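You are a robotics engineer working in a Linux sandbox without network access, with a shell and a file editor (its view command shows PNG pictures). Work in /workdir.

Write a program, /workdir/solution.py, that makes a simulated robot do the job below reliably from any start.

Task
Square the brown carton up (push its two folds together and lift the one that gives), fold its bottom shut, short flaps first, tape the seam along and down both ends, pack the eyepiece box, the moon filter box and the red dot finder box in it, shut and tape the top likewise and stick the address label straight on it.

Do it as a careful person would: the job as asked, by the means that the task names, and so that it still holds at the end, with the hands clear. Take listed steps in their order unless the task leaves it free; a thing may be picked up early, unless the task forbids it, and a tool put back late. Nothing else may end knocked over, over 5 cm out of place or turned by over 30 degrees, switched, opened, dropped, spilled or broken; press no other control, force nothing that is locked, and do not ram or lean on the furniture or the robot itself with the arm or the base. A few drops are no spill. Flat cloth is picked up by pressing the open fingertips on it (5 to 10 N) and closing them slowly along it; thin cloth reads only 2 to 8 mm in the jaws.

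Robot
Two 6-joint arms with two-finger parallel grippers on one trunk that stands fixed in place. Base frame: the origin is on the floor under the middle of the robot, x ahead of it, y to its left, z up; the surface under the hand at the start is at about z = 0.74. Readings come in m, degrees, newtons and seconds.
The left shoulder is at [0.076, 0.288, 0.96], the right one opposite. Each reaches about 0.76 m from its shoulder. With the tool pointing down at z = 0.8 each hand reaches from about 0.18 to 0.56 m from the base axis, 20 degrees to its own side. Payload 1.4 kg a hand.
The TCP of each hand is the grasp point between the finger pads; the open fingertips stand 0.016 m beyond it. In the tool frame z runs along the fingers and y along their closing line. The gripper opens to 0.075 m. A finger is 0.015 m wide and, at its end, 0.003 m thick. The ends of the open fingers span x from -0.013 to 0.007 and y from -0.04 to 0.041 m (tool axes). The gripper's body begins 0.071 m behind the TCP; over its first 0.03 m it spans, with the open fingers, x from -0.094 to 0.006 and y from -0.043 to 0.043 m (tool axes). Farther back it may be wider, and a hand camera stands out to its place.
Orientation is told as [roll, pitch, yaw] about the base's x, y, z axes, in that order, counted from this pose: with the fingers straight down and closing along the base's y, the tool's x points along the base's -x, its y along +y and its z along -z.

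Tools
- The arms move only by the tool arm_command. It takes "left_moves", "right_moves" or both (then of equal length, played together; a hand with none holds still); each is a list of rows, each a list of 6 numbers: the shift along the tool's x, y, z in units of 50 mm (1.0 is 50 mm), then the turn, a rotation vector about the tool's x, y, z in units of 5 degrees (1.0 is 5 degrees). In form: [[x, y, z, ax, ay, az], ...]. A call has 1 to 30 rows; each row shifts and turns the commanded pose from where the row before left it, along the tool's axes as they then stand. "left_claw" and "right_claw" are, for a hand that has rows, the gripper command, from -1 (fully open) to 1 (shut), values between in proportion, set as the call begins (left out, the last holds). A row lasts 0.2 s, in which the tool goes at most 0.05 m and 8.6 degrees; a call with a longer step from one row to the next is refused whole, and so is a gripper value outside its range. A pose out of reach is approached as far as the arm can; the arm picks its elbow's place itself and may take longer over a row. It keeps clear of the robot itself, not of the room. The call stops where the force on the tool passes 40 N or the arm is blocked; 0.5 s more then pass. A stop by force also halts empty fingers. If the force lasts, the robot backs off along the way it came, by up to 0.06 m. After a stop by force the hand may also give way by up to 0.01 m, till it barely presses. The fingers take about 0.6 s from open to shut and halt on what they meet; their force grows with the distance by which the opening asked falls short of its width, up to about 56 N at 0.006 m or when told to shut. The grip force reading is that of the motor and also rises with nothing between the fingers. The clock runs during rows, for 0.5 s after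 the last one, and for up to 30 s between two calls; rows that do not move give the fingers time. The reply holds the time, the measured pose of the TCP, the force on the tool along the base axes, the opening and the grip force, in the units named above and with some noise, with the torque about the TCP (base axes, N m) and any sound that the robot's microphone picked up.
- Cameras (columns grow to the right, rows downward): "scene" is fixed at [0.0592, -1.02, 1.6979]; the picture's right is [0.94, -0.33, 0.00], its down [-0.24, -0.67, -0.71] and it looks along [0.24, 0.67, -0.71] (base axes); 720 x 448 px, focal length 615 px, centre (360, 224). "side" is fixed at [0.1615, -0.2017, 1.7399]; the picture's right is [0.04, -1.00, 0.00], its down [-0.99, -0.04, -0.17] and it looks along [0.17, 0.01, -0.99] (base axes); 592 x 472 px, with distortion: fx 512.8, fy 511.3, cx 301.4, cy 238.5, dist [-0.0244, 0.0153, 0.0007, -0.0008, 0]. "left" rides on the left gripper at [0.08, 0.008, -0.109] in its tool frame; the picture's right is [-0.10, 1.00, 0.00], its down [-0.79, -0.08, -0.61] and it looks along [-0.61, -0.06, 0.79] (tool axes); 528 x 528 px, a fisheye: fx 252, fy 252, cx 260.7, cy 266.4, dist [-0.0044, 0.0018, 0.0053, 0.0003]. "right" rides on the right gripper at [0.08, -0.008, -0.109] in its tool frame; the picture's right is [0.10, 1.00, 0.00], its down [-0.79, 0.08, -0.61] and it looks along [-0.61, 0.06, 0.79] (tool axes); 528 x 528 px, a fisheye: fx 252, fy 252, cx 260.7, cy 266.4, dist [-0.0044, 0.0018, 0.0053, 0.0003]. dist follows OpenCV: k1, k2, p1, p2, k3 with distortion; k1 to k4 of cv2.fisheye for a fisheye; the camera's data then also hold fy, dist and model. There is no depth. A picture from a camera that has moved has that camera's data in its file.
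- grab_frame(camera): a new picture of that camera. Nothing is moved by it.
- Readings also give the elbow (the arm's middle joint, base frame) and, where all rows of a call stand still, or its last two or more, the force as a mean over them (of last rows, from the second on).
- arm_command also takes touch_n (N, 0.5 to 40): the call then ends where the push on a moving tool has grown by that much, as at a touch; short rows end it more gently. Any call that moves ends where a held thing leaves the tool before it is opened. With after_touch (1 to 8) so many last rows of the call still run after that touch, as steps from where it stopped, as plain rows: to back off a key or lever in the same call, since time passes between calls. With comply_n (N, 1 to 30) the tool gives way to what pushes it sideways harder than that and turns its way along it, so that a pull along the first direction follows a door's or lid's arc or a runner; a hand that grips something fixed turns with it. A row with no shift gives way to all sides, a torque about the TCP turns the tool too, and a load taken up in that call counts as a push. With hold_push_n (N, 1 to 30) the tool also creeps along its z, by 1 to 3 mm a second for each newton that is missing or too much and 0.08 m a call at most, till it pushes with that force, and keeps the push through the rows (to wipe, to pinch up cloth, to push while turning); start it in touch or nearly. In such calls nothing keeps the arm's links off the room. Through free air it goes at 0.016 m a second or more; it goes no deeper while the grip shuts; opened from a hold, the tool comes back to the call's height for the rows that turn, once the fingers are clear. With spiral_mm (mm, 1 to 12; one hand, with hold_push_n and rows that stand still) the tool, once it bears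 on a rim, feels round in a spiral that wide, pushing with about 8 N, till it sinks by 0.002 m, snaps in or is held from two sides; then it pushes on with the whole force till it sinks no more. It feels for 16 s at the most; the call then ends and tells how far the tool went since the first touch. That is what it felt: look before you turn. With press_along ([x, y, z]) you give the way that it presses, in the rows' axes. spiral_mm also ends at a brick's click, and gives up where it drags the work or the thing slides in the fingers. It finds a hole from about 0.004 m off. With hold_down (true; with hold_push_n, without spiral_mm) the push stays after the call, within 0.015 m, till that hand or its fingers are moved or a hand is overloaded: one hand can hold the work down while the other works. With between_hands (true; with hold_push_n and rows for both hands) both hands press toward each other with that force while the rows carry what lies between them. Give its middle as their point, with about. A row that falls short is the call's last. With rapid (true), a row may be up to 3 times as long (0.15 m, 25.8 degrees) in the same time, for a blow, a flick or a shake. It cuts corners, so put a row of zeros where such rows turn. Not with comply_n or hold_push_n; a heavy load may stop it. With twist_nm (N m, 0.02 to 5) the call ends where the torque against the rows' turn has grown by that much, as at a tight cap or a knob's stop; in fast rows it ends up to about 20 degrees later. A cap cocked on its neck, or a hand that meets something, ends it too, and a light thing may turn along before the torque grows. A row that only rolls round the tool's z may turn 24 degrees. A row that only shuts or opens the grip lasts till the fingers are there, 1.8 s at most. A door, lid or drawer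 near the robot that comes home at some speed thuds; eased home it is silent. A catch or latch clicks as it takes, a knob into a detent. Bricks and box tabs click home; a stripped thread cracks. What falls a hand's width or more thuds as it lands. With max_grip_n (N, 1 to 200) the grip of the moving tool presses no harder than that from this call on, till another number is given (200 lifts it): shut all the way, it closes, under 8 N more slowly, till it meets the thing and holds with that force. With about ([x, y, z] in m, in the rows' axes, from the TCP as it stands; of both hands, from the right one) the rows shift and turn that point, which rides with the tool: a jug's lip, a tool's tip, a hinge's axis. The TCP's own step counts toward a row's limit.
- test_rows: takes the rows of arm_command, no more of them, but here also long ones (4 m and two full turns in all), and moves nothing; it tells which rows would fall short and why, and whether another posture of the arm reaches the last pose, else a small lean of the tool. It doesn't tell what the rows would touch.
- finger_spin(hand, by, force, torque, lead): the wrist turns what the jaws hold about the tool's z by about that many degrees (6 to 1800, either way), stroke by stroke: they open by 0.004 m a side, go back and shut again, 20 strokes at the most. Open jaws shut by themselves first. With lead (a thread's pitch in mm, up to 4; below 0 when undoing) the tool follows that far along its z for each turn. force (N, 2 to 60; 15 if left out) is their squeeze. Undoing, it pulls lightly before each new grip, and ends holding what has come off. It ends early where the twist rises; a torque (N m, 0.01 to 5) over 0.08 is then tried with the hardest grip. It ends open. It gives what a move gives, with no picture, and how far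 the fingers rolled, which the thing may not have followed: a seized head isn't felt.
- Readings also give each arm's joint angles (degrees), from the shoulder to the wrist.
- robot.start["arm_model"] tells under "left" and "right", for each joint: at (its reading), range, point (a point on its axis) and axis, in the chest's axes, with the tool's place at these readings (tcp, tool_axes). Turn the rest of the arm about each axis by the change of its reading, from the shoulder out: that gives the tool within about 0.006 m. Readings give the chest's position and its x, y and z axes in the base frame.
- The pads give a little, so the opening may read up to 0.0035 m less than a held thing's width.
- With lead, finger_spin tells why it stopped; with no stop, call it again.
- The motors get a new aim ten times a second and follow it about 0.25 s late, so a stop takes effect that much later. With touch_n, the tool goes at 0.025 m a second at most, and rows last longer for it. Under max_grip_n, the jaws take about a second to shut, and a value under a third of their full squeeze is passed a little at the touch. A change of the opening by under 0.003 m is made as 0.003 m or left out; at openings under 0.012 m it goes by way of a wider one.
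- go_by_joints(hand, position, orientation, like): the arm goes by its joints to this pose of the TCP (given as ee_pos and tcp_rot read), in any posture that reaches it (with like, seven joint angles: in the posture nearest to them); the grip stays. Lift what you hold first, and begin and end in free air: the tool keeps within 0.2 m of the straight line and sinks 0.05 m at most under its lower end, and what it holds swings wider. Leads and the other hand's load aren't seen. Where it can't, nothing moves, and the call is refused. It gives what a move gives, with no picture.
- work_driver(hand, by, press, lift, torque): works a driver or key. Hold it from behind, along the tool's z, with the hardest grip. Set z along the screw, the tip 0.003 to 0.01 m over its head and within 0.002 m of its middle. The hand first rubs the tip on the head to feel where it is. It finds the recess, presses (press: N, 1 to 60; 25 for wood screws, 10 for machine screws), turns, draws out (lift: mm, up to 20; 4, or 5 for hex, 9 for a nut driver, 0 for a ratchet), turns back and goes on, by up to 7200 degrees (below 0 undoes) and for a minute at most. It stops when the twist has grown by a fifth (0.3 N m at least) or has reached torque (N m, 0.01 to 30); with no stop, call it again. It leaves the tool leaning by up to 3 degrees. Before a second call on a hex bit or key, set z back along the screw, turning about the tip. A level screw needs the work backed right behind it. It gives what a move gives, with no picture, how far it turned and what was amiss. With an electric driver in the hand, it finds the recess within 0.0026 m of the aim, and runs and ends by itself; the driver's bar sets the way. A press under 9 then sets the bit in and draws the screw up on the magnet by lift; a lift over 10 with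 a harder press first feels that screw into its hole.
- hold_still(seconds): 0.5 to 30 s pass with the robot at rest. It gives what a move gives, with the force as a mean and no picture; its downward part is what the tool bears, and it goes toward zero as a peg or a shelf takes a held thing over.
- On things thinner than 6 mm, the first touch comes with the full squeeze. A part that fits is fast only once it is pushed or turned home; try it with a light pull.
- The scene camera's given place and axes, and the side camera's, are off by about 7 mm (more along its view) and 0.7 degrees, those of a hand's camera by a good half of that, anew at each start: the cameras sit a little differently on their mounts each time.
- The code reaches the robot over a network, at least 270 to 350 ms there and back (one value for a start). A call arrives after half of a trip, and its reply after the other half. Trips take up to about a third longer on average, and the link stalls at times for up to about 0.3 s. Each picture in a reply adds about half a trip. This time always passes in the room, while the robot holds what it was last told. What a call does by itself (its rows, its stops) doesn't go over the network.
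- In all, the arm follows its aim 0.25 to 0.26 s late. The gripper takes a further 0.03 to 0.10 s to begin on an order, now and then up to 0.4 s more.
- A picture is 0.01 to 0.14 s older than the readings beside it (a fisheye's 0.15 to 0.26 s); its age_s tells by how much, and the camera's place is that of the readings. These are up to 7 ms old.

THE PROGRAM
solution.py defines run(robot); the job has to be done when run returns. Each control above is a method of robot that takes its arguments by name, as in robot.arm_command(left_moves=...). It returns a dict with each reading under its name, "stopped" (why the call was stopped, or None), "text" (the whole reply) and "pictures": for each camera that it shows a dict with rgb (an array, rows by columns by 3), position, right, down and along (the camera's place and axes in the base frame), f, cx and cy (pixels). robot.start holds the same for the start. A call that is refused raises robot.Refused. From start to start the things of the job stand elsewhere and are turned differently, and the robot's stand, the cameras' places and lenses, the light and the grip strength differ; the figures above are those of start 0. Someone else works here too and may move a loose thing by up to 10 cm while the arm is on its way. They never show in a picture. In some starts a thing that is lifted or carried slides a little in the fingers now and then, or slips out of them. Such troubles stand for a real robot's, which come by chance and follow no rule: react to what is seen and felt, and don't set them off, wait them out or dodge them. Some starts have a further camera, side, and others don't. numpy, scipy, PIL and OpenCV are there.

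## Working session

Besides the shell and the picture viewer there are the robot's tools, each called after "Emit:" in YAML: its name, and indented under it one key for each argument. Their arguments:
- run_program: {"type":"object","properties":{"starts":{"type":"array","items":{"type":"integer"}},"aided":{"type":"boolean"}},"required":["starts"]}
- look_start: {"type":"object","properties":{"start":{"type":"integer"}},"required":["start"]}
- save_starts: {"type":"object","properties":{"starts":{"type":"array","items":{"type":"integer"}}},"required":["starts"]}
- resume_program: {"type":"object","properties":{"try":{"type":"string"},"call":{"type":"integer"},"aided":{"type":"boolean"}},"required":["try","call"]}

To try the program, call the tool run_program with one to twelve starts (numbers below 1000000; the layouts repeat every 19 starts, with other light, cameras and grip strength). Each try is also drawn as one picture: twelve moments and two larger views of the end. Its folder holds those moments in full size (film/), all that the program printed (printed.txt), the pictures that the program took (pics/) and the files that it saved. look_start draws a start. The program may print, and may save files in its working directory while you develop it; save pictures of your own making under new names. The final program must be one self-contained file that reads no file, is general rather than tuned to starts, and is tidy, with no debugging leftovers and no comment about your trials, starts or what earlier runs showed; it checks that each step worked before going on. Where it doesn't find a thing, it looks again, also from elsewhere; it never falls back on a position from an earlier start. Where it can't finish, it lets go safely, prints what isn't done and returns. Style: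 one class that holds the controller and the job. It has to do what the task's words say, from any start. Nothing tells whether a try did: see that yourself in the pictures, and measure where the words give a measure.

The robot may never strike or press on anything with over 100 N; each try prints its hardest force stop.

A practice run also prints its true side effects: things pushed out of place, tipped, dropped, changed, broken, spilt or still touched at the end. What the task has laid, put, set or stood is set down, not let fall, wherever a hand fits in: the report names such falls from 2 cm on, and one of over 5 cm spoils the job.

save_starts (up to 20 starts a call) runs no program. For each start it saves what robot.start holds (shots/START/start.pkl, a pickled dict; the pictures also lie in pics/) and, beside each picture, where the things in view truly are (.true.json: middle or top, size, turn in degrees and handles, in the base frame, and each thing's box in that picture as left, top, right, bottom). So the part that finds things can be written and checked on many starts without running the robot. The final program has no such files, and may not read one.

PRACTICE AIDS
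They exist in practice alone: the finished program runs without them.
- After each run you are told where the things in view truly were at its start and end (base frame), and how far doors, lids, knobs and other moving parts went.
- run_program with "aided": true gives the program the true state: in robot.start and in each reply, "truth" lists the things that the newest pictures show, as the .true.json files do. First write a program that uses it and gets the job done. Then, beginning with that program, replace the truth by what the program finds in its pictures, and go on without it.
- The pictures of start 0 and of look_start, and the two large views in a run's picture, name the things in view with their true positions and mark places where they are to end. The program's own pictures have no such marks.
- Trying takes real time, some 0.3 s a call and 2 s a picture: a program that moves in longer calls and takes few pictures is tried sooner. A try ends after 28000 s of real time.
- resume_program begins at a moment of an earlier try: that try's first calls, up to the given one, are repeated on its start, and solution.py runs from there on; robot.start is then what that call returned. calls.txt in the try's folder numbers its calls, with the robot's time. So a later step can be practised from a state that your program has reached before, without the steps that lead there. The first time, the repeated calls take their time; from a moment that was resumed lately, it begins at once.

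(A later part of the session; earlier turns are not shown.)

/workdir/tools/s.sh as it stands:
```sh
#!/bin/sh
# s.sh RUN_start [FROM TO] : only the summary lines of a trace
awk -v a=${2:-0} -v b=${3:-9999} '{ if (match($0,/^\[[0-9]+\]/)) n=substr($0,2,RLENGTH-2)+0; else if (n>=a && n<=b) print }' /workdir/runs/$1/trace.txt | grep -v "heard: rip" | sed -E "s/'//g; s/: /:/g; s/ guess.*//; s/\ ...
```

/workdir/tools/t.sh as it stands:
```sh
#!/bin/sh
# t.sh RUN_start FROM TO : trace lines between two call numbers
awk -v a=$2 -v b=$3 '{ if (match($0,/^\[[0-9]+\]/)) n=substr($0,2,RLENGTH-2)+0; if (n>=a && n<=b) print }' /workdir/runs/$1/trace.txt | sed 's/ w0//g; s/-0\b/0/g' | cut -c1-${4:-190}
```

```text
truly, at the start (base frame, m): brown carton middle [0.425, -0.11, 0.742], turned -84.0 degrees; eyepiece box middle [0.425, 0.363, 0.771], turned -100.0 degrees; brown carton inside top [0.38, -0.115, 0.818], turned -84.0 degrees; moon filter box middle [0.413, 0.294, 0.761], turned -100.0 degrees; red dot finder box middle [0.4, 0.226, 0.769], turned -100.0 degrees; address label middle [0.566, 0.2, 0.815], turned -81.0 degrees; brown carton left bottom flap middle [0.337, -0.089, 0.748], turned to 0.0 degrees (shut 90.0, open 0.0); brown carton front bottom flap middle [0.336, -0.119, 0.742], turned to 0.0 degrees (shut 90.0, open 0.0); brown carton left wall middle [0.422, -0.08, 0.748], turned to 2.0 degrees (shut 90.0, open 0.0); brown carton back bottom flap middle [0.352, -0.268, 0.751], turned to 0.0 degrees (shut 90.0, open 0.0); brown carton left top flap middle [0.506, -0.071, 0.748], turned to 0.0 degrees (shut 90.0, open 0.0); brown carton front top flap middle [0.513, -0.1, 0.742], turned to 0.0 degrees (shut 90.0, open 0.0); brown carton back wall middle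 [0.441, -0.259, 0.751], turned to 178.0 degrees (shut 90.0, open 0.0); brown carton right bottom flap middle [0.36, -0.298, 0.744], turned to -0.0 degrees (shut 90.0, open 0.0); goods board middle [0.413, 0.294, 0.744], turned -100.0 degrees; brown carton right wall middle [0.444, -0.289, 0.744], turned to 2.0 degrees (shut 90.0, open 0.0)
truly, at the end (base frame, m): brown carton middle [0.445, 0.002, 0.792], turned -47.0 degrees; eyepiece box middle [0.404, -0.028, 0.765], turned 134.0 degrees; brown carton inside top [0.389, -0.051, 0.748], turned -47.0 degrees; moon filter box middle [0.454, -0.059, 0.76], turned 134.0 degrees; red dot finder box middle [0.398, -0.036, 0.807], turned 132.0 degrees; address label middle [0.362, -0.058, 0.845], turned -138.0 degrees; goods board middle [0.413, 0.294, 0.744], turned -100.0 degrees; red tape gun middle [0.46, -0.426, 0.769], turned -7.0 degrees; brown carton left top flap middle [0.341, 0.0, 0.838], turned to 91.8 degrees (shut 90.0, open 0.0); brown carton left wall middle [0.316, 0.028, 0.792], turned to 90.6 degrees (shut 90.0, open 0.0); brown carton front top flap middle [0.417, -0.024, 0.843], turned to 90.2 degrees (shut 90.0, open 0.0); brown carton right top flap middle [0.436, -0.1, 0.839], turned to 90.0 degrees (shut 90.0, open 0.0); label feeder middle [0.592, 0.204, 0.777], turned -81.0 degrees; brown carton back top flap middle [0.36, -0.076, 0.843], turned to 90.3 degrees (shut 90.0, open 0.0); brown carton back wall middle [0.332, -0.102, 0.792], turned to 89.4 degrees (shut 90.0, open 0.0); brown carton right wall middle [0.461, -0.128, 0.792], turned to 90.6 degrees (shut 90.0, open 0.0)
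truly, parts that move: brown carton left bottom flap turns from 90 (shut) to 0 (open) degrees: 0 at the start, 0 to 149.4 on the way, 89.7 at the end; brown carton front bottom flap turns from 90 (shut) to 0 (open) degrees: 0 at the start, -3.5 to 90.3 on the way, 90 at the end; brown carton left wall turns from 90 (shut) to 0 (open) degrees: 2 at the start, 2 to 135 on the way, 90.6 at the end; brown carton back bottom flap turns from 90 (shut) to 0 (open) degrees: 0 at the start, -6.2 to 90.3 on the way, 90 at the end; brown carton left top flap turns from 90 (shut) to 0 (open) degrees: 0 at the start, -0.1 to 152.3 on the way, 91.8 at the end; brown carton front top flap turns from 90 (shut) to 0 (open) degrees: 0 at the start, -2.4 to 90.3 on the way, 90.2 at the end; brown carton back wall turns from 90 (shut) to 0 (open) degrees: 178 at the start, 45 to 178 on the way, 89.4 at the end; brown carton right bottom flap turns from 90 (shut) to 0 (open) degrees: -0 at the start, -0 to 144.8 on the way, 89.7 at the end
  label sc0.92 skew -0.9 at 12,24,53 true skew -1.0 z844,845
stage 17 calls 547 cpu 123 wall 1318

start 150: the program ran to its end; ended at 1253 s after 649 calls; force stops 0; side effects: none; picture: runs/079_start150/film.png
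truly, at the start (base frame, m): brown carton middle [0.39, -0.17, 0.742], turned -90.0 degrees; eyepiece box middle [0.393, 0.14, 0.771], turned -153.0 degrees; brown carton inside top [0.345, -0.17, 0.818], turned -90.0 degrees; moon filter box middle [0.331, 0.108, 0.761], turned -153.0 degrees; red dot finder box middle [0.269, 0.076, 0.769], turned -153.0 degrees; address label middle [0.514, 0.11, 0.815], turned -90.0 degrees; goods board middle [0.331, 0.108, 0.744], turned -153.0 degrees; brown carton front bottom flap middle [0.301, -0.17, 0.742], turned to 0.0 degrees (shut 90.0, open 0.0); brown carton left bottom flap middle [0.305, -0.14, 0.748], turned to 0.0 degrees (shut 90.0, open 0.0); brown carton back bottom flap middle [0.301, -0.32, 0.751], turned to 0.0 degrees (shut 90.0, open 0.0); brown carton left wall middle [0.39, -0.14, 0.748], turned to 2.0 degrees (shut 90.0, open 0.0); brown carton back wall middle [0.39, -0.32, 0.751], turned to 178.0 degrees (shut 90.0, open 0.0); brown carton right bottom flap middle [0.305, -0.35, 0.744], turned to -0.0 degrees (shut 90.0, open 0.0); brown carton right wall middle [0.39, -0.35, 0.744], turned to 2.0 degrees (shut 90.0, open 0.0); label feeder middle [0.54, 0.11, 0.777], turned -90.0 degrees; brown carton left top flap middle [0.475, -0.14, 0.748], turned to 0.0 degrees (shut 90.0, open 0.0)
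truly, at the end (base frame, m): brown carton middle [0.469, -0.076, 0.792], turned -46.0 degrees; eyepiece box middle [0.425, -0.106, 0.765], turned 134.0 degrees; brown carton inside top [0.414, -0.13, 0.748], turned -46.0 degrees; moon filter box middle [0.485, -0.137, 0.76], turned 138.0 degrees; red dot finder box middle [0.424, -0.115, 0.807], turned 135.0 degrees; address label middle [0.393, -0.136, 0.845], turned -136.0 degrees; red tape gun middle [0.409, -0.494, 0.769], turned 0.0 degrees; brown carton back top flap middle [0.382, -0.153, 0.843], turned to 90.2 degrees (shut 90.0, open 0.0); brown carton right top flap middle [0.461, -0.176, 0.839], turned to 89.9 degrees (shut 90.0, open 0.0); goods board middle [0.331, 0.108, 0.744], turned -153.0 degrees; brown carton back wall middle [0.355, -0.18, 0.792], turned to 88.1 degrees (shut 90.0, open 0.0); brown carton right wall middle [0.486, -0.205, 0.792], turned to 91.9 degrees (shut 90.0, open 0.0); label feeder middle [0.54, 0.11, 0.777], turned -90.0 degrees; brown carton front top flap middle [0.441, -0.103, 0.843], turned to 90.2 degrees (shut 90.0, open 0.0); brown carton left top flap middle [0.363, -0.08, 0.837], turned to 93.0 degrees (shut 90.0, open 0.0); brown carton back bottom flap middle [0.382, -0.153, 0.742], turned to 90.0 degrees (shut 90.0, open 0.0)
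truly, parts that move: brown carton front bottom flap turns from 90 (shut) to 0 (open) degrees: 0 at the start, -1.5 to 90.3 on the way, 90 at the end; brown carton left bottom flap turns from 90 (shut) to 0 (open) degrees: 0 at the start, 0 to 150.7 on the way, 89.7 at the end; brown carton back bottom flap turns from 90 (shut) to 0 (open) degrees: 0 at the start, -10.5 to 90.3 on the way, 90 at the end; brown carton left wall turns from 90 (shut) to 0 (open) degrees: 2 at the start, 2 to 135 on the way, 91.9 at the end; brown carton back wall turns from 90 (shut) to 0 (open) degrees: 178 at the start, 45 to 178 on the way, 88.1 at the end; brown carton right bottom flap turns from 90 (shut) to 0 (open) degrees: -0 at the start, -0 to 144.2 on the way, 89.7 at the end; brown carton right wall turns from 90 (shut) to 0 (open) degrees: 2 at the start, 2 to 135 on the way, 91.9 at the end; brown carton left top flap turns from 90 (shut) to 0 (open) degrees: 0 at the start, 0 to 154.2 on the way, 93 at the end
Trying to lay it down: the carton does not lie yet.
   at 279
Trying to pack the red dot finder box: the red dot finder box slipped out of the fingers.
   at 388
  label sc0.87 skew -0.3 at 7,19,53 true skew 0.0 z845,846
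stage 17 calls 649 cpu 193 wall 1717
```

```bash
cd /workdir; tools/t.sh 079_start127 535 566 200 | cut -c1-200; tools/s.sh 079_start135 545 580; tools/s.sh 079_start147 255 392 | head -40
```

```text
[535] 1029 take |l 330,261,1033 e1,-2,-2 F0,0,0 |r 426,-527,822 e-10,-2,-20 F0,0,-5 w22 held 0,1,0 hd 1,1,0 G=431,-440,826,74,0
  535 put rinf/t0a99c180
[536] 1031 travel |l 330,261,1033 e1,-2,-2 F0,0,0 |r 370,-508,821 e-12,5,-16 F0,0,-4 w22 held 1,1,0 hd 1,2,0 G=454,-489,824,0,1 yello=727,-616,747,-90,90
[537] 1032 close_ |l 330,261,1033 e1,-2,-2 F0,0,0 |r 370,-508,821 e-12,5,-16 F2,-1,-5 w22 held 1,1,0 hd 1,2,0 
[538] 1034 close_ |l 330,261,1033 e1,-2,-2 F0,0,-1 |r 372,-507,827 e-16,5,-18 F-1,2,-6 w22 held 2,-1,0 hd 2,1,-1 G=455,-490,830,-1,1
[539] 1035 put |l 330,261,1033 e1,-2,-1 F0,-1,0 |r 382,-512,787 e-2,-2,2 F-2,1,-1 w22 held 1,-1,11 hd 0,0,-2 G=467,-495,783,-1,6
[540] 1037 set_do |l 330,261,1033 e1,-2,-1 F1,-1,-1 |r 387,-515,768 e15,-10,11 F0,-2,3 w22 held -1,-1,5 hd 0,1,-2 G=473,-499,771,-1,2 yello=727,-680,747,-90,90
[541] 1039 grip |l 331,261,1034 e1,-2,-1 F1,0,0 |r 380,-511,764 e8,-5,7 F0,0,1 w56 G=472,-500,769,-1,0 yello=727,-616,747,-90,90
[542] 1040 set_do |l 331,261,1034 e1,-2,-1 F-1,-1,-1 |r 373,-507,825 e-4,2,-8 F-1,1,-1 w56 
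[543] 1046 travel |l 331,261,1034 e1,-2,-1 F0,-1,0 |r 331,-586,840 e1,-2,2 F1,-2,1 w56 
  find 545 gun sc56 at 471,-502,769 y-1 err -1,-2,0 y0.1
== 545 14 t=1046 cpu=151 wall=1307 mem=434/148
  545 park r0.8/t27a-150c78
[546] 1051 travel |l 331,261,1034 e1,-2,-1 F1,0,-1 |r 331,-403,1029 e2,-4,0 F0,0,0 w56 
[547] 1054 travel |l 505,154,975 e-5,4,1 F-1,0,0 |r 331,-403,1029 e2,-4,0 F0,-1,-1 w56 
  find 549 feed sc81 at 564,108,815 y-90 err 0,-2,0 y0.1
  549 peel_l l3.7/t66a-106c-14
[550] 1060 travel |l 468,124,822 e0,-3,5 F1,0,1 w36 |r 330,-402,1029 e1,-3,0 F0,-1,0 w56 
[551] 1061 close_ |l 468,124,822 e0,-2,5 F-1,0,0 w36 |r 330,-402,1029 e1,-3,-1 F0,-1,0 w56 
[552] 1062 close_ |l 471,122,822 e-3,0,4 F0,0,2 w36 |r 330,-402,1029 e1,-3,-1 F1,-1,1 w56 
  stayed True 554 feed sc82 at 564,108,815 y-90 err 0,-2,0 y0.1 aim 0,-2 y0
[555] 1065 close_ |l 511,110,824 e-1,1,6 F-1,1,1 w36 |r 330,-402,1028 e1,-3,-1 F0,-1,0 w56 
[556] 1066 close_ |l 510,109,822 e1,1,5 F0,-2,2 w36 |r 330,-402,1028 e1,-3,-1 F0,0,1 w56 
[557] 1068 grip |l 512,109,831 e4,0,13 F0,1,1 |r 330,-402,1028 e1,-3,-1 F0,0,1 w56 addre=566,110,822,-90,1
[558] 1072 peel_l |l 482,116,917 e1,0,0 F1,0,-2 |r 330,-402,1028 e1,-3,-1 F0,0,0 w56 addre=527,116,884,-90,38
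  558 hover_ l0.3/t66a-106c-14
[559] 1074 travel |l 372,-33,964 e0,2,-5 F-1,1,-1 |r 330,-402,1028 e1,-3,-1 F0,0,0 w56 addre=394,-72,928,-145,38
[560] 1076 travel |l 372,-33,964 e0,2,-5 F0,0,-2 |r 283,-257,915 e0,-3,-1 F-1,-1,0 w56 
  track 562 sc55 at 379,-89,793 y125 err -1,0,1 y0.2 W93/87 fl 90,90,89,90 {'lB': 90, 'fB': 90, 'bB': 90, 'lT': 94, 'fT': 90, 'rB': 90, 'bT': 90, 'rT': 90} guess 0,0,0 y0
  shows True
[563] 1079 grip |l 370,-34,964 e-2,1,-5 F0,1,0 w20 |r 282,-257,915 e0,-2,-1 F0,-1,0 w56 addre=390,-68,918,-146,39
  let go at 563
[564] 1080 let_go |l 363,-17,1007 e-2,-1,-7 F0,1,-1 w20 |r 272,-270,962 e-2,3,-2 F0,0,-1 w56 addre=381,-54,962,-146,38
[565] 1083 travel |l 358,102,916 e3,-1,4 F0,0,0 w20 |r 281,-256,914 e-1,-2,1 F-1,-1,0 w56 addre=371,66,876,-109,58
  track 568 sc50,50 at 379,-89,793 y125 err -1,0,1 y0.2 W93/87 fl 91,90,85,90 {'lB': 90, 'fB': 90, 'bB': 90, 'lT': 94, 'fT': 90, 'rB': 90, 'bT': 90, 'rT': 90} guess 0,0,0 y0
  568 park r0.4/t36a-168c66
 548 put rinf/t0a-137c-180
 find 557 gun sc66 at 389,-428,769 y-6 err -2,4,0 y-0.4
== 557 14 t=1022 
 557 park r0.2/t18a180c-104
 find 561 feed sc81 at 535,252,815 y-100 err -8,6,0 y1.0
 561 peel_l l3.3/t61a-107c-13
 stayed True 566 feed sc64 at 535,252,815 y-100 err -8,6,0 y1.0 aim -0,4 y-0
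 570 hover_ l0.6/t66a-106c-14
 track 574 sc61 at 412,-142,793 y131 err -6,3,1 y-0.5 W93/88 fl 90,90,89,90 {lB:90, fB:90, bB:90, rB:90, lT:93, fT:90, rT:90, bT:9
 shows True
 let go at 575
 track 580 sc54 at 413,-143,793 y130 err -6,2,1 y-0.5 W93/88 fl 90,90,86,90 {lB:90, fB:90, bB:90, rB:90, lT:93, fT:90, rT:90, bT:9
 580 park r0.2/t18a180c-119
 track 269 sc56,19 at 359,-111,793 y115 err -1,-4,1 y-0.3 W93/87 fl 0,-0,1,-2 {lB:90, fB:90, bB:90, rB:90}
== 269 7 t=602 
 find 272 eyep sc77 at 378,159,771 y-2 err 2,-4,0 y-0.1
 272 park r0.5/t36a-153c120
 273 take l7.5/t30a90c90
 stayed True 277 eyep sc70 at 378,159,771 y-2 err 2,-4,0 y-0.1 aim 2,2 y1
 > stopped in row 3 (left hand):the force on the tool passed its limit at 45 N (the readings are from after the stop); the command
 > stopped in row 8 (left hand):the force on the tool passed its limit at 45 N (the readings are from after the stop); the command
 stowed 281 eye sc70 seen true 238,-129 z31 y-27 t0
 let go at 281
 track 288 sc62 at 366,-105,793 y115 err 6,2,1 y-0.4 W93/87 fl 3,-0,0,-3 {lB:90, fB:90, bB:90, rB:90}
 find 291 eyep sc76 at 378,162,771 y-2 err 2,-1,0 y-0.2
 291 park r0.5/t36a-153c107
 292 take l12.5/t45a90c90
 stayed True 296 eyep sc75 at 378,162,771 y-2 err 2,-1,0 y-0.2 aim 2,-1 y2
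 stowed 300 eye sc75 seen true 238,-129 z31 y-27 t0
 let go at 300
 track 305 sc66 at 365,-107,793 y115 err 5,0,1 y-0.0 W93/87 fl 2,-0,1,-2 {lB:90, fB:90, bB:90, rB:90}
 find 308 eyep sc74 at 379,162,771 y-2 err 3,-1,0 y0.3
 308 park r0.5/t36a-153c107
 309 take l15.1/t15a90c90
 stayed True 313 eyep sc70 at 379,162,771 y-2 err 3,-1,0 y0.3 aim 1,-1 y1
 > stopped in row 3 (left hand):the force on the tool passed its limit at 44 N (the readings are from after the stop); the command
 > stopped in row 8 (left hand):the force on the tool passed its limit at 45 N (the readings are from after the stop); the command
 stowed 317 eye sc70 seen true 238,-129 z31 y-27 t0
 let go at 317
 track 324 sc61 at 365,-106,793 y115 err 5,1,1 y0.1 W93/87 fl 2,0,1,-2 {lB:90, fB:90, bB:90, rB:90}
 find 327 eyep sc77 at 378,162,771 y-2 err 2,-1,0 y0.0
 327 park r0.5/t36a-153c107
 328 take l16.7/t30a-90c90
 stayed True 334 eyep sc69 at 378,162,771 y-2 err 2,-1,0 y0.0 aim 3,-5 y-0
 stowed 338 eye sc69 seen true 238,-129 z31 y-27 t0
 let go at 338
 track 343 sc60 at 364,-107,793 y115 err 4,-0,1 y0.1 W93/87 fl 2,-1,1,-3 {lB:90, fB:90, bB:90, rB:90}
 find 346 eyep sc71 at 380,159,771 y-2 err 4,-4,0 y0.1
 346 park r0.5/t36a-153c107
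 347 take l21.1/t30a-90c90
 stayed True 351 eyep sc68 at 380,159,771 y-2 err 4,-4,0 y0.1 aim 2,-2 y-1
 stowed 355 eye sc68 seen true 238,-129 z31 y-27 t0
 let go at 355
```

```bash
cd /workdir; wc src/*.py; cat dev/inject.json; cat src/g_job.py
```

```text
   203   1198   8387 src/a_geometry.py
   144    749   5705 src/b_things.py
   382   2478  21832 src/c_vision.py
   218   1295  11122 src/d_planning.py
   340   2815  19816 src/e_strokes.py
   357   2201  20254 src/f_control.py
   791   4497  42668 src/g_job.py
  2435  15233 129784 total
{"135":"spread","136":"spread"}

    # ------------------------------------------------------------ choosing places

    def room(self, thing, *but):
        """The gap between the thing and the nearest other one, the table apart."""
        return distance(thing.points, self.boxes("table", *but)).min()

    def inside_edge(self, thing, along, across):
        """How far the given extent of the thing, along and across its yaw, stays from the table's front edge."""
        return thing.centre[0] - abs(along * cos(thing.yaw)) - abs(across * sin(thing.yaw)) - self.things["table"].centre[0]

    @staticmethod
    def rated(options, rate, most):
        """Of (cost, option) pairs, the one that costs least once what rate gives for its option is added."""
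        best = (np.inf, None)
        for count, (cost, option) in enumerate(sorted(options, key=lambda pair: pair[0])):
            if cost > best[0] - 0.5 or count >= most * (1 if best[0] < cost + 8 else 4):
                break
            best = min(best, (cost + rate(option), option), key=lambda pair: pair[0])
        return best

    def cheapest(self, options, rate, most=25):
        best = self.rated(options, rate, most)[1]
        if best is None:
            raise Unfinished("there is no place where the hands can get at the work")
        return best

    def best_way(self, ways, but=("carton",), beside=False):
        """The cheapest of several lists of reaches, planned."""
        return self.cheapest([(0, way) for way in ways], lambda way: self.plan(*way, but=but, beside=beside))

    def flat_places(self):
        """Places for the flat carton, each after how far it would have to be drawn."""
        for x, y, yaw in itertools.product(np.arange(0.33, 0.53, 0.02), np.arange(-0.3, -0.08, 0.015), (-100, -90, -80)):
            there = self.carton.changed([0, 1, 3], (x, y, yaw))
            if self.inside_edge(there, 0.18, 0.05) > 0.02:
                yield (norm(there.centre - self.carton.centre) + abs(yaw - self.carton.yaw) * 0.002) / 0.05, there

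    def squaring_cost(self, carton):
        """What it costs to square the flat carton up at its place, and then to take it by a flap."""
        lack, boxes = max(0.02 - min(self.room(lying(carton, corner), "carton") for corner in (2, 25)), 0), self.boxes("carton")
        if lack > 0.018:
            return np.inf
        squared = lying(carton.changed(0, carton.centre[0] - 0.008), 88)
        taking = min(plan([pinching(self.hands[LEFT], [flaps_at(squared, [NEAR], -bend)], NEAR, 0)], boxes) for bend in (0, 9))
        return plan(squaring(self.hands, carton), boxes) + (lack / 0.008) ** 2 - 4 + np.clip(taking / 2 - 3, 0, 10)

    def stations(self, height):
        """Places for the upright carton where it can be shut and taped, each after how likely that is to be hard."""
        for x, y, yaw in itertools.product(np.arange(0.32, 0.57, 0.02), np.arange(-0.225, -0.02, 0.015), range(121, 142, 4)):
            carton = Thing(carton_parts, (x, y, height), yaw, shape=[90] + [0] * 8)
            aside = y + 0.145 - 0.008 * (yaw - 130) + 0.25 * (x - 0.4) - 0.4 * (STANDING - height)
            inside, room = self.inside_edge(carton, 0.11, 0.08), self.room(carton, "carton")
            if abs(aside) < 0.07 and inside > -0.035 and room > 0.01:
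                lack = np.hypot(max(0.06 - room, 0), max(0.005 - inside, 0))
                yield (lack / 0.02) ** 2 + (aside / 0.03) ** 2 + ((x - 0.41) / 0.06) ** 2 + ((yaw - 129) / 8) ** 2, carton

    def station(self, height):
        key = round(height, 2)
        if key not in self.best_stations:
            self.best_stations[key] = self.cheapest(self.stations(height), self.shutting_cost, 15)
        return self.best_stations[key]

    # ------------------------------------------------------------ squaring the carton and standing it up

    def drag(self, target):
        reaches = dragging(self.hands, self.carton, target)
        self.begin(*self.best_way([reaches]))
        self.carry_on(reaches, 1, 3)
        self.carry_on(reaches, 3, speed=STEADY)
        self.track(target)

    def push_folds(self, slant):
        """Pushes the carton's two folds together and lifts the one that gives."""
        def span():
            return norm(self.where(lifter, lifter.steps[4]) - self.where(stop, stop.steps[4]))

        stop, lifter = reaches = self.best_way([squaring(self.hands, self.carton, slant)])
        carton, along = self.carton, heading(self.carton.yaw)
        self.begin(*reaches)
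        self.feel({reach: reach.steps[1] for reach in reaches})
        opened = self.carry_on(reaches, 2, 4) and span() > norm(np.subtract(*folds(carton))) - 0.8 * OVERLAP
        if opened:
            for reach in reaches:
                reach.bias += along * dot(self.where(reach, reach.steps[4]) - reach.steps[4].point, along)
            self.carry_on(reaches, 4, 8, 0.06, rest=3)
            before = span()
            opened = self.carry_on(reaches, 8, 12, 0.07) and (0.012 if carton.state[CORNER] < 30 else -0.02) < before - span() < 0.05
        if opened:
            self.carry_on(reaches, 12, None, 0.08, rest=3)
            self.withdraw({LEFT: 0.005 * Z, RIGHT: 0.15 * along})
            carton = carton.changed(slice(2), (carton.centre + self.where(stop, stop.steps[4]) - folds(carton)[0])[:2])
        else:
            self.follow({reach: [reach.steps[4]._replace(force=ZERO)] for reach in reaches}, 0.07)
        self.withdraw({LEFT: 0.02 * Z - 0.02 * along, RIGHT: 0.02 * Z + 0.02 * along})
        self.track(*(lying(carton, corner) for corner in np.arange(2, 68, 5)[::-1 if opened else 1]))

    def overbend(self):
        """Takes the walls so far past square that they spring back to about square."""
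        reaches = self.best_way([overbending(self.hands, self.carton)])
        self.begin(*reaches)
        self.carry_on(reaches, 1, 3)
        self.carry_on(reaches, 3, 7, 0.06)
        self.carry_on(reaches, 7, 10, 0.12)
        self.call("hold_still", seconds=8 if self.carton.state[CORNER] > 70 else 3)
        self.carry_on(reaches, 10, speed=STEADY)
        self.track(*(lying(self.carton, corner) for corner in range(88, 30, -5)))

    def make_room(self):
        """Draws the flat carton to where its folds are good to get at, and first moves the gun away if it is too near."""
        cost, target = self.rated(self.flat_places(), self.squaring_cost, 250)
        if cost > 6 and not self.gun_home and distance((target or self.carton).points, self.things["gun"].boxes).min() < 0.07:
            self.find("gun", RIGHT)
            self.move_gun(self.gun_aside())
            self.track(self.carton)
            target = None
        target = target or self.cheapest(self.flat_places(), self.squaring_cost, 250)
        for _ in range(3):
            if self.squaring_cost(self.carton) < self.squaring_cost(target) + 4:
                return
            self.drag(target)

    def square(self):
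        for slant in (-7, -11, -3):
            if self.carton.state[CORNER] < 15:
                self.make_room()
            if self.carton.state[CORNER] < 52:
                self.push_folds(slant)
            if 52 <= self.carton.state[CORNER] < 81:
                self.overbend()
            if self.carton.state[CORNER] >= 81:
                return
        if self.carton.state[CORNER] < 76:
            raise Unfinished("the carton could not be squared")

    def swing(self, cartons, pivot, gain=0.0):
        """Carries the carton, between two fingertips, through these poses and lets go."""
        def span():
            return norm(np.subtract(*(self.where(reach, reach.steps[1]) for reach in reaches)))

        reaches = self.best_way([squeezing(self.hands, cartons, pivot, follow) for follow in (1, 0.7, 0.4)])
        self.begin(*reaches)
        self.settle({reach: reach.steps[0] for reach in reaches})
        self.carry_on(reaches, 1, 3)
        self.feel({reach: reach.steps[2] for reach in reaches})
        held = span()
        for index in range(3, len(cartons) + 2):
            if not self.carry_on(reaches, index, index + 1, 0.07, gain=gain) or span() < held - 0.025:
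                break
        self.follow({reach: [reach.steps[index]._replace(force=ZERO)] for reach in reaches})
        self.withdraw({reach.hand.name: -0.03 * reach.steps[index].way for reach in reaches})

    def shutting_cost(self, carton):
        """What it costs to tape the seam and, where they still stand, to fold the flaps that are hard to get at."""
        boxes, flaps = self.boxes("carton"), carton.state[FLAPS:]
        cost = sum(plan(way, boxes) for way in taping(self.hands, carton))
        for flap, folded in ((FAR, ENDS), (RIGHT_END, [LEFT_END])):
            if cost < np.inf and flaps[flap] < FOLDED:
                before = flaps_at(carton, folded, 90 if flap == FAR else 55)
                cost += min(plan(folding(self.hands, before, name, flap), boxes) for name in HANDS)
        if cost < np.inf and flaps[RIGHT_END] < 80:
            cost += plan(overfolding(self.hands, flaps_at(carton, ENDS, 55)), boxes)
        return cost

    def shift(self, target):
        """Shifts the upright carton as far towards the target as the hands can take it in one go."""
        def poses(share):
            return [between(self.carton, target, part) for part in np.linspace(0, share, 4)]

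        share = self.cheapest([(12 * (1 - share), share) for share in (1, 0.7, 0.5, 0.3)], lambda share: min(
            plan(squeezing(self.hands, poses(share), ZERO, follow), self.boxes("carton")) for follow in (1, 0.4)))
        cartons = poses(share)
        across = cartons[-1].axes[:, 1]
        self.swing(cartons + cartons[-1:], ZERO, 0.7 * np.outer(across, across))
        self.track(cartons[-1])

    def bring_to_station(self):
        for worse in (4, 4, 7, 12, FEASIBLE):
            if (cost := self.shutting_cost(self.carton)) < 8:
                return
            station = self.carton.changed(slice(4), self.station(self.carton.centre[2]).state[:4])
            if cost < self.shutting_cost(station) + worse:
                return
            self.shift(station)
        raise Unfinished("the carton could not be brought to where it can be shut and taped")

    def raisings(self, start, end):
        """Ways to take the lying carton by its upper long flap and to stand it up, each after what it costs."""
        swept = [box for carton in raising(start, end, 0) for box in carton.boxes]
        return [((bend / 7) ** 2, [pinching(self.hands[name], raising(start, end, bend), NEAR, aside), waiting(self.hands[OTHER[name]], swept)])
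                for bend, aside, name in itertools.product((0, 5, 9, 14), (0, -0.05, 0.05), HANDS)]

    def raising_cost(self, end, start):
        return min(plan(way, self.boxes("carton")) + cost for cost, way in self.raisings(start, end)[::6])

    def bring_within_reach(self, end):
        """Shifts the lying carton if it is much easier to stand up from elsewhere."""
        if (cost := self.raising_cost(end, self.carton)) > 12:
            places = []
            for x, y, yaw in itertools.product(*[np.arange(-0.06, 0.07, 0.02)] * 2, (0, -12, 12)):
                there = self.carton.changed(slice(4), self.carton.state[:4] + (x, y, 0, yaw))
                if self.inside_edge(there, 0.105, 0.126) > 0 and self.room(there, "carton") > 0.012:
                    places.append(((np.hypot(x, y) / 0.04) ** 2 + (yaw / 15) ** 2, there))
            less, there = self.rated(places, partial(self.raising_cost, end), 20)
            if less < cost - 5:
                with contextlib.suppress(Unfinished):
                    self.shift(there)

    @contextlib.contextmanager
    def pinch(self, *reaches):
        """Takes hold of flaps at the second steps of the reaches; afterwards lets go and leaves."""
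        for index in (0, 1):
            self.settle({reach: reach.steps[index] for reach in reaches})
        try:
            for reach in reaches:
                self.grip(reach.hand.set(0), 35)
            yield
        finally:
            for reach in reaches:
                self.grip(reach.hand)
        self.carry_on(reaches, -1, speed=STEADY)

    def stand_up(self, choose_place):
        """Stands the lying carton at a place with the end up that faces the robot."""
        if not self.lies():
            return
        station = choose_place()
        end = self.carton.changed(slice(6), station.state[:6]).changed(3, station.yaw - 180)
        self.bring_within_reach(end)
        start = self.carton
        holder, idle = self.cheapest(self.raisings(start, end), lambda way: self.plan(*way, but=["carton"]))
        self.begin(holder, idle)
        with self.pinch(holder):
            self.carry_on([holder], 2, -2, STEADY)
            self.close_in({holder: holder.steps[-2]})
        self.track(end.changed(3, station.yaw), scans=() if end.state[FLAPS + 4] else [(CORNER, range(70, 111, 3))], instead=start)
        if self.lies():
            raise Unfinished("the carton did not stand up")

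    def lies(self):
        return self.carton.state[5] == 90

    def lay_down(self):
        """Lays the carton, which stands on its top flaps, on a long wall with those flaps towards the robot."""
        if self.lies():
            return
        standing, station = self.carton, self.packing_place()
        start = Thing(carton_parts, self.carton.centre, self.carton.yaw - 180, 0, 180, [90] + [0] * 4 + [90] * 4)
        boxes, options = self.boxes("carton"), []
        pivot, upright = vec(0, 0.035, -0.02), start.changed(slice(6), station.state[:6] - 180 * np.eye(6)[3])
        for x, y, yaw in itertools.product(np.arange(0.46, 0.59, 0.015), np.arange(-0.24, -0.03, 0.02), (-90, -80, -70, -60)):
            end = start.changed(slice(6), (x, y, GROUND + WIDTH / 2, yaw, 0, 90))
            if self.inside_edge(end, 0.105, 0.126) > 0.01:
                options.append((((x - 0.48) / 0.03) ** 2 + ((y - start.centre[1]) / 0.07) ** 2 + ((yaw + 75) / 20) ** 2, end))

        def rate(end):
            poses = laying(start, end)
            lack = max(0.03 - min(self.room(pose, "carton") for pose in poses[1::2]), 0)
            cost = (lack / 0.008) ** 2 + (plan(squeezing(self.hands, poses, pivot, 0.7), boxes) if lack < 0.022 else np.inf)
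            return cost + self.raising_cost(upright, end) if cost < FEASIBLE else np.inf

        end = self.rated(options, rate, 30)[1]
        if end:
            self.swing(laying(start, end), pivot)
            self.track(end, instead=standing)
        else:
            self.shift(self.station(STANDING))
        if not self.lies():
            raise Unfinished("the carton does not lie yet")
< truncated lines 280-512 >
... it can be taken for taping."""
        home, options = self.gun_home or self.things["gun"], []
        for x, y, yaw in itertools.product(np.arange(-0.09, 0.03, 0.02), np.arange(-0.02, 0.09, 0.02), range(35, 76, 10)):
            gun = home.changed([0, 1, 3], (*(home.centre[:2] + (x, y)), yaw))
            if self.inside_edge(gun, 0, 0) > 0.06:
                options.append(((max(0.12 - self.room(gun, "gun"), 0) / 0.03) ** 2 + (np.hypot(x, y - 0.02) / 0.05) ** 2, gun))
        boxes = self.boxes("gun")
        return self.cheapest(options, lambda gun: sum(plan(self.gun_ways([gun], grip), boxes) for grip in (TURNING_GRIP, TAPING_GRIP)), 60)

    def gun_aside(self):
        """A place for the gun farther from the middle of the table."""
        gun = self.things["gun"]
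        places = [gun.changed(slice(4), gun.state[:4] + (x, y, 0, yaw))
                  for x, y, yaw in itertools.product((0, -0.02, 0.02), (-0.09, -0.07, -0.05), (0, 15, -15))]
        return self.cheapest([(max(0.09 + there.centre[1] - gun.centre[1], 0) / 0.01, there) for there in places
                              if self.inside_edge(there, 0, 0) > 0.1],
                             lambda there: plan(self.gun_ways([gun, there], TURNING_GRIP), self.boxes("gun")))

    def gun_ways(self, guns, grip):
        return [taking(self.hands[RIGHT].set(GUN_OPENING), guns, grip)]

    def take_gun(self, grip, *targets):
        self.take("gun", RIGHT, self.gun_ways([self.things["gun"], *targets], grip), HANDLE, GUN_WEIGHT)
        self.gun_home = self.gun_home or self.load.origin

    def move_gun(self, target):
        self.take_gun(TURNING_GRIP, target)
        self.put(target)
        self.find("gun", RIGHT)

    def return_gun(self):
        if self.gun_home:
            self.find("gun", RIGHT)
            self.move_gun(self.gun_home)
            gun = self.things["gun"]
            if norm(gun.centre - self.gun_home.centre) > 0.025 or abs(wrapped(gun.yaw - self.gun_home.yaw)) > 15:
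                raise Unfinished("the gun is not back in its place")

    def line_up(self, *guns):
        """Looks along the seam at the gun and makes up for how far its roller is to one side. Says whether it sits as it was taken."""
        arm, held, holding, across = self.arm(RIGHT), self.held(RIGHT), self.hands[RIGHT], heading(self.carton.yaw + 90)
        roller, spread = held.centre + held.axes @ ROLLER, vec(0.012, 0.012, 0.008, 3, 3, 3)
        gun = Thing(partial(placed, held.boxes, -roller, np.eye(3)), roller)
        self.face(roller + 0.04 * Z, {LEFT: heading(self.carton.yaw) + 0.8 * Z}, 0.2)
        self.hands[RIGHT] = holding.set(holding.width)
        sight = self.glance([LEFT])
        self.hands[RIGHT] = holding
        carton = sight.locate([self.carton], (0.014, 0.014, 0), others=gun.boxes)[0]
        gun = sight.locate([gun], (0.03, 0.03, 0), spread, carton.boxes)[0]
        (carton, gun), scores = sight.fit([carton, gun], [ON_TABLE, spread], reaches=(3, 2, 2))
        error = (gun.centre - carton.centre) @ carton.axes[:, 1] - (roller - self.carton.centre) @ across
        if min(scores) > 0.33:
            for reach in guns:
                reach.at = (roller + error * across - arm.tcp) @ arm.axes
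        return scores[1] > 0.33 and abs(error) < 0.028

    def roll(self, gun, steps, speed=GENTLE, rest=0):
        """Rolls the gun through the steps and steers it back onto the seam after each."""
        across = heading(self.carton.yaw + 90)
        for step in steps:
            self.follow({gun: [step]}, speed, 0.7 * np.outer(across, across), rest)

    def roll_onto_top(self, gun, below, above, on):
        """Feels for the wall at the step below its edge, and rolls round that edge, higher each time it catches."""
        seam = heading(self.carton.yaw)
        self.roll(gun, [below], 0.07)
        start = self.where(gun, below)
        gun.bias = gun.bias + seam * dot(start - below.point, seam)
        for lift in range(4):
            self.follow({gun: [above._replace(point=above.point + lift * (0.005 * Z + 0.004 * seam))]}, 0.03)
            if dot(self.where(gun, above) - start, seam) > 0.011:
                self.roll(gun, [on._replace(point=on.point + lift * 0.004 * seam)])
                if dot(self.where(gun, on) - start, seam) > 0.014:
                    return
        raise Unfinished("the gun's roller caught on an edge")

    def roll_off_top(self, gun, edge):
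        """Rolls on till the roller drops off the top, and takes its last place there for the edge."""
        seam, top = heading(self.carton.yaw), self.where(gun, edge)
        for shift in np.arange(-0.016, 0.05, 0.011):
            self.roll(gun, [edge._replace(point=edge.point + shift * seam)])
            if self.where(gun, edge)[2] < top[2] - 0.008:
                miss = top + PLY * Z - edge.point
                gun.bias = gun.bias + seam * dot(miss, seam) + Z * miss[2]
                return
            top = self.where(gun, edge)
        raise Unfinished("the gun's roller did not get off the top")

    def hold_down(self, reach, step):
        """Brings a fingertip straight down on the step's place, and only then presses."""
        self.close_in({reach: lifted(step, 0.02)}, STEADY, 0.004)
        self.follow({reach: [lifted(step, 0, 0.1), step]}, STEADY)

    def lay_tape(self):
        (gun, astride), (onward, beside) = stages = taping(self.hands, self.carton)
        for reaches in stages:
            self.plan(*reaches, but=["carton"])
        seam = heading(self.carton.yaw)
        self.begin(gun, astride)
        self.settle({gun: gun.steps[0]})
        if not self.line_up(gun, onward) and not self.failed:
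            raise Unfinished("the gun has turned in the fingers")
        self.begin(astride)
        self.settle({gun: gun.steps[1], astride: astride.steps[0]}, STEADY)
        self.carry_on([astride], 1, 2, 0.06)
        self.hands[LEFT] = astride.hand.set(0.046)
        if not self.carry_on([astride], 2):
            raise Unfinished("the flaps could not be pressed shut")
        self.carton, self.sounds, free = flaps_at(self.carton, range(4), 90), "", gun.bias
        self.roll(gun, gun.steps[2:3], rest=3)
        self.roll(gun, gun.steps[3:5])
        if "rip" not in self.sounds:
            raise Unfinished("no tape was heard to run off on the first end")
        self.roll_onto_top(gun, *gun.steps[5:8])
        self.roll(gun, gun.steps[8:])
        if norm(self.where(gun, gun.steps[-1]) - gun.steps[-1].point) > 0.04:
            raise Unfinished("the tape did not get onto the top")
        self.follow({astride: astride.steps[::-1]}, 0.12)
        self.line_up(onward)
        self.begin(beside)
        onward.bias = gun.bias + seam * dot(free - gun.bias, seam)
        self.roll(onward, onward.steps[1:4], 0.07)
        wide, close = beside.steps[4::2]
        self.hold_down(beside, wide)
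        self.roll_off_top(onward, onward.steps[4])
        self.roll(onward, onward.steps[5:6])
        self.follow({beside: [lifted(wide, 0), lifted(wide, 0.02)]}, 0.12)
        self.hold_down(beside, close)
        self.roll(onward, onward.steps[6:8])
        self.carry_on([onward], 8, 10)
        self.carry_on([onward], 10, speed=STEADY)
        self.follow({beside: [lifted(close, 0), lifted(close, 0.02), beside.steps[0]]}, 0.12)

    def taped(self):
        """Whether the tape shows along the seam and down the end where it was cut."""
        shut = flaps_at(self.carton, range(4), 90)
        sight = self.track(shut, scans=[(FLAPS + flap, range(90, 39, -10)) for flap in (FAR, NEAR)],
                           sides={**SIDES, LEFT: heading(shut.yaw) + 0.7 * Z}, away=0.25)
        spots = [(along, LID, Z) for along in np.linspace(-0.09, 0.09, 7)]
        spots += [(LENGTH / 2 + PLY, LID - down, X) for down in (0.015, 0.025, 0.035)]
        for along, up, normal in spots:
            points = self.carton.centre + vec(*[(along, across, up) for across in (-0.011, 0.011, -0.046, 0.046)]) @ self.carton.axes.T
            if sight.redder(points[:2], points[2:], self.carton.axes @ normal) < 0.2:
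                return False
        self.carton = flaps_at(self.carton, range(4), 90)
        return True

    def tape(self):
        if self.carton.state[FLAPS + FAR] > 75 and self.taped():
            return
        self.fold((FAR, NEAR), FOLDED, 2)
        self.bring_to_station()
        self.find("gun", RIGHT)
        if plan(self.gun_ways([self.things["gun"]], TAPING_GRIP), self.boxes("gun")) > 8:
            self.move_gun(self.gun_rest())
        self.take_gun(TAPING_GRIP)
        self.lay_tape()
        self.put(self.load.origin)
        if not self.taped():
            raise Unfinished("the tape does not run all the way")

    # ------------------------------------------------------------ labelling

    def label_place(self, aside):
        """The label on the top, along the seam and mostly on one flap."""
        return Thing(solid, self.carton.centre + self.carton.axes @ vec(0, aside, LID + LABEL[2]), self.carton.yaw + 90, shape=LABEL, colour="white")

    def label_way(self):
        """The best grip on the label and the best side of the seam for it."""
        def rate(option):
            return (plan([peeling(self.hands[LEFT], self.things["feeder"], option[0])], self.boxes("feeder"))
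                    + plan([labelling(self.hands[LEFT], self.label_place(option[1]), option[0])], self.boxes()))

        return self.cheapest([((azimuth / 25) ** 2, (label_grip(azimuth, flip), aside))
                              for azimuth in range(-60, 46, 15) for flip in (0, 180) for aside in (0.024, -0.024)], rate, 32)

    def shows_label(self, label, sight):
        spots = label.centre + vec(*itertools.product((-0.025, 0, 0.025), (-0.01, 0.015, 0.04), [0.001])) @ label.axes.T
        return sight.share(spots, "white", self.boxes("feeder", "carton")) > 0.3

    def peel_label(self, grip):
        feeder = self.things["feeder"]
        peeler, = self.best_way([[peeling(self.hands[LEFT], feeder, grip)]], ["feeder"], beside=True)
        self.begin(peeler)
        self.aim_at("feeder", peeler)
        self.settle({peeler: peeler.steps[1]})
        label = Thing(solid, ZERO, shape=LABEL, colour="white")
        self.grip(peeler.hand.set(0, in_tool(label, PINCH - TIP * grip[:, 2], grip)))
        self.load = Load("label", LEFT, self.held(LEFT), 0.02)
        self.carry_on([peeler], 2)

    def held(self, hand):
        """The thing in the hand, where it is now."""
        arm, held = self.arm(hand), self.hands[hand].held
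        return held.posed(arm.tcp + arm.axes @ held.centre, arm.axes @ held.axes)

    def press(self, label, places):
        """Presses on the label at these places along it, and stays on the last."""
        presser, = self.best_way([[pressing(self.hands[RIGHT], label, places, 8)]], beside=True)
        self.begin(presser)
        self.carry_on([presser], 1, -1)

    def hover_label(self, goal, grip):
        layer, = self.best_way([[labelling(self.hands[LEFT], goal, grip)]], ())
        layer.hand = self.hands[LEFT]
        self.begin(layer)
        return layer

    def stick_label(self):
        self.park(RIGHT)
        self.find("feeder", LEFT)
        grip, aside = self.label_way()
        self.peel_label(grip)
        self.hover_label(self.label_place(aside), grip)
        if self.shows_label(self.things["feeder"], self.track(self.carton, sides={RIGHT: SIDES[RIGHT]})):
            self.grip(self.hands[LEFT].set(0.02))
            self.load = None
            raise Unfinished("the label stayed on its feeder")
        goal = self.label_place(aside)
        layer = self.hover_label(goal, grip)
        self.close_in({layer: layer.steps[0]})
        layer.axes = turn(Z, wrapped(goal.yaw - self.held(LEFT).yaw, 180)) @ layer.axes
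        self.carry_on([layer], 1, 4)
        self.press(goal, (0.045, 0.026, 0.007))
        self.grip(layer.hand.set(0.014))
        layer.hand, self.load = self.hands[LEFT], None
        self.carry_on([layer], 4, 5)
        self.carry_on([layer], 5, speed=STEADY)
        self.withdraw({RIGHT: 0.02 * Z})
        self.park(LEFT)
        self.press(goal, (-0.012, -0.03, -0.047))
        self.withdraw({RIGHT: 0.04 * Z})

    def check_label(self):
        sight = self.track(self.carton)
        label, score = sight.locate([self.label_place(0)], (0.05, 0.05, 20))
        if score < 0.45 or abs(wrapped(label.yaw - self.carton.yaw - 90, 180)) > 5:
            raise Unfinished("the label is not straight on the carton")

    # ------------------------------------------------------------ the whole job

    def let_go(self):
        """Takes the hands off the work and puts a load back where it came from."""
        if not self.withdraw({name: 0.035 * Z - 0.02 * self.arm(name).axes[:, 2] for name in HANDS}):
            for name in HANDS:
                any(self.withdraw({name: shift}) for shift in (vec(0.01, 0, 0.04), vec(0.035, 0, 0.03), vec(-0.02, 0, 0.03)))
        if self.load:
            self.put(self.load.origin)

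    def steps(self):
        def shutting(end):
            return [(f"fold the short {end} flaps", self.fold_short_flaps), (f"fold the long {end} flaps", self.fold_long_flaps),
                    (f"tape the {end}", self.tape)]

        return [("find the things", self.survey), ("square the carton up", self.square),
                ("stand it bottom up", partial(self.stand_up, partial(self.station, STANDING))), *shutting("bottom"),
                ("lay it down", self.lay_down), ("stand it on its bottom", partial(self.stand_up, self.packing_place)),
                *((f"pack the {name}", partial(self.stow, name)) for name in STOWAGE),
                *shutting("top"), ("put the tape gun back", self.return_gun), ("stick the label on", self.stick_label),
                ("check the label", self.check_label), ("take the hands away", partial(self.park, *HANDS))]

    def do(self, words, step):
        """Tries a step till it works, a few times at most and each time in another way, and says whether it did."""
        self.failed = ()
        for attempt in range(7):
            try:
                self.begun = ()
                if attempt and "carton" in self.things:
                    self.track(self.carton, scans=[(FLAPS + flap, range(-28, 113, 4)) for flap in range(4) if not self.lies()])
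                step()
                return True
            except Unfinished as trouble:
                print(f"Trying to {words}: {trouble}.")
            self.failed += self.begun
            with contextlib.suppress(Unfinished):
                self.let_go()
        return False

    def run(self):
        steps = self.steps()
        while steps and self.do(*steps[0]):
            del steps[0]
        if steps:
            with contextlib.suppress(Unfinished):
                self.park(*HANDS)
            print("Not done: " + "; ".join(words for words, _ in steps) + ".")


def run(robot):
    Job(robot).run()
```

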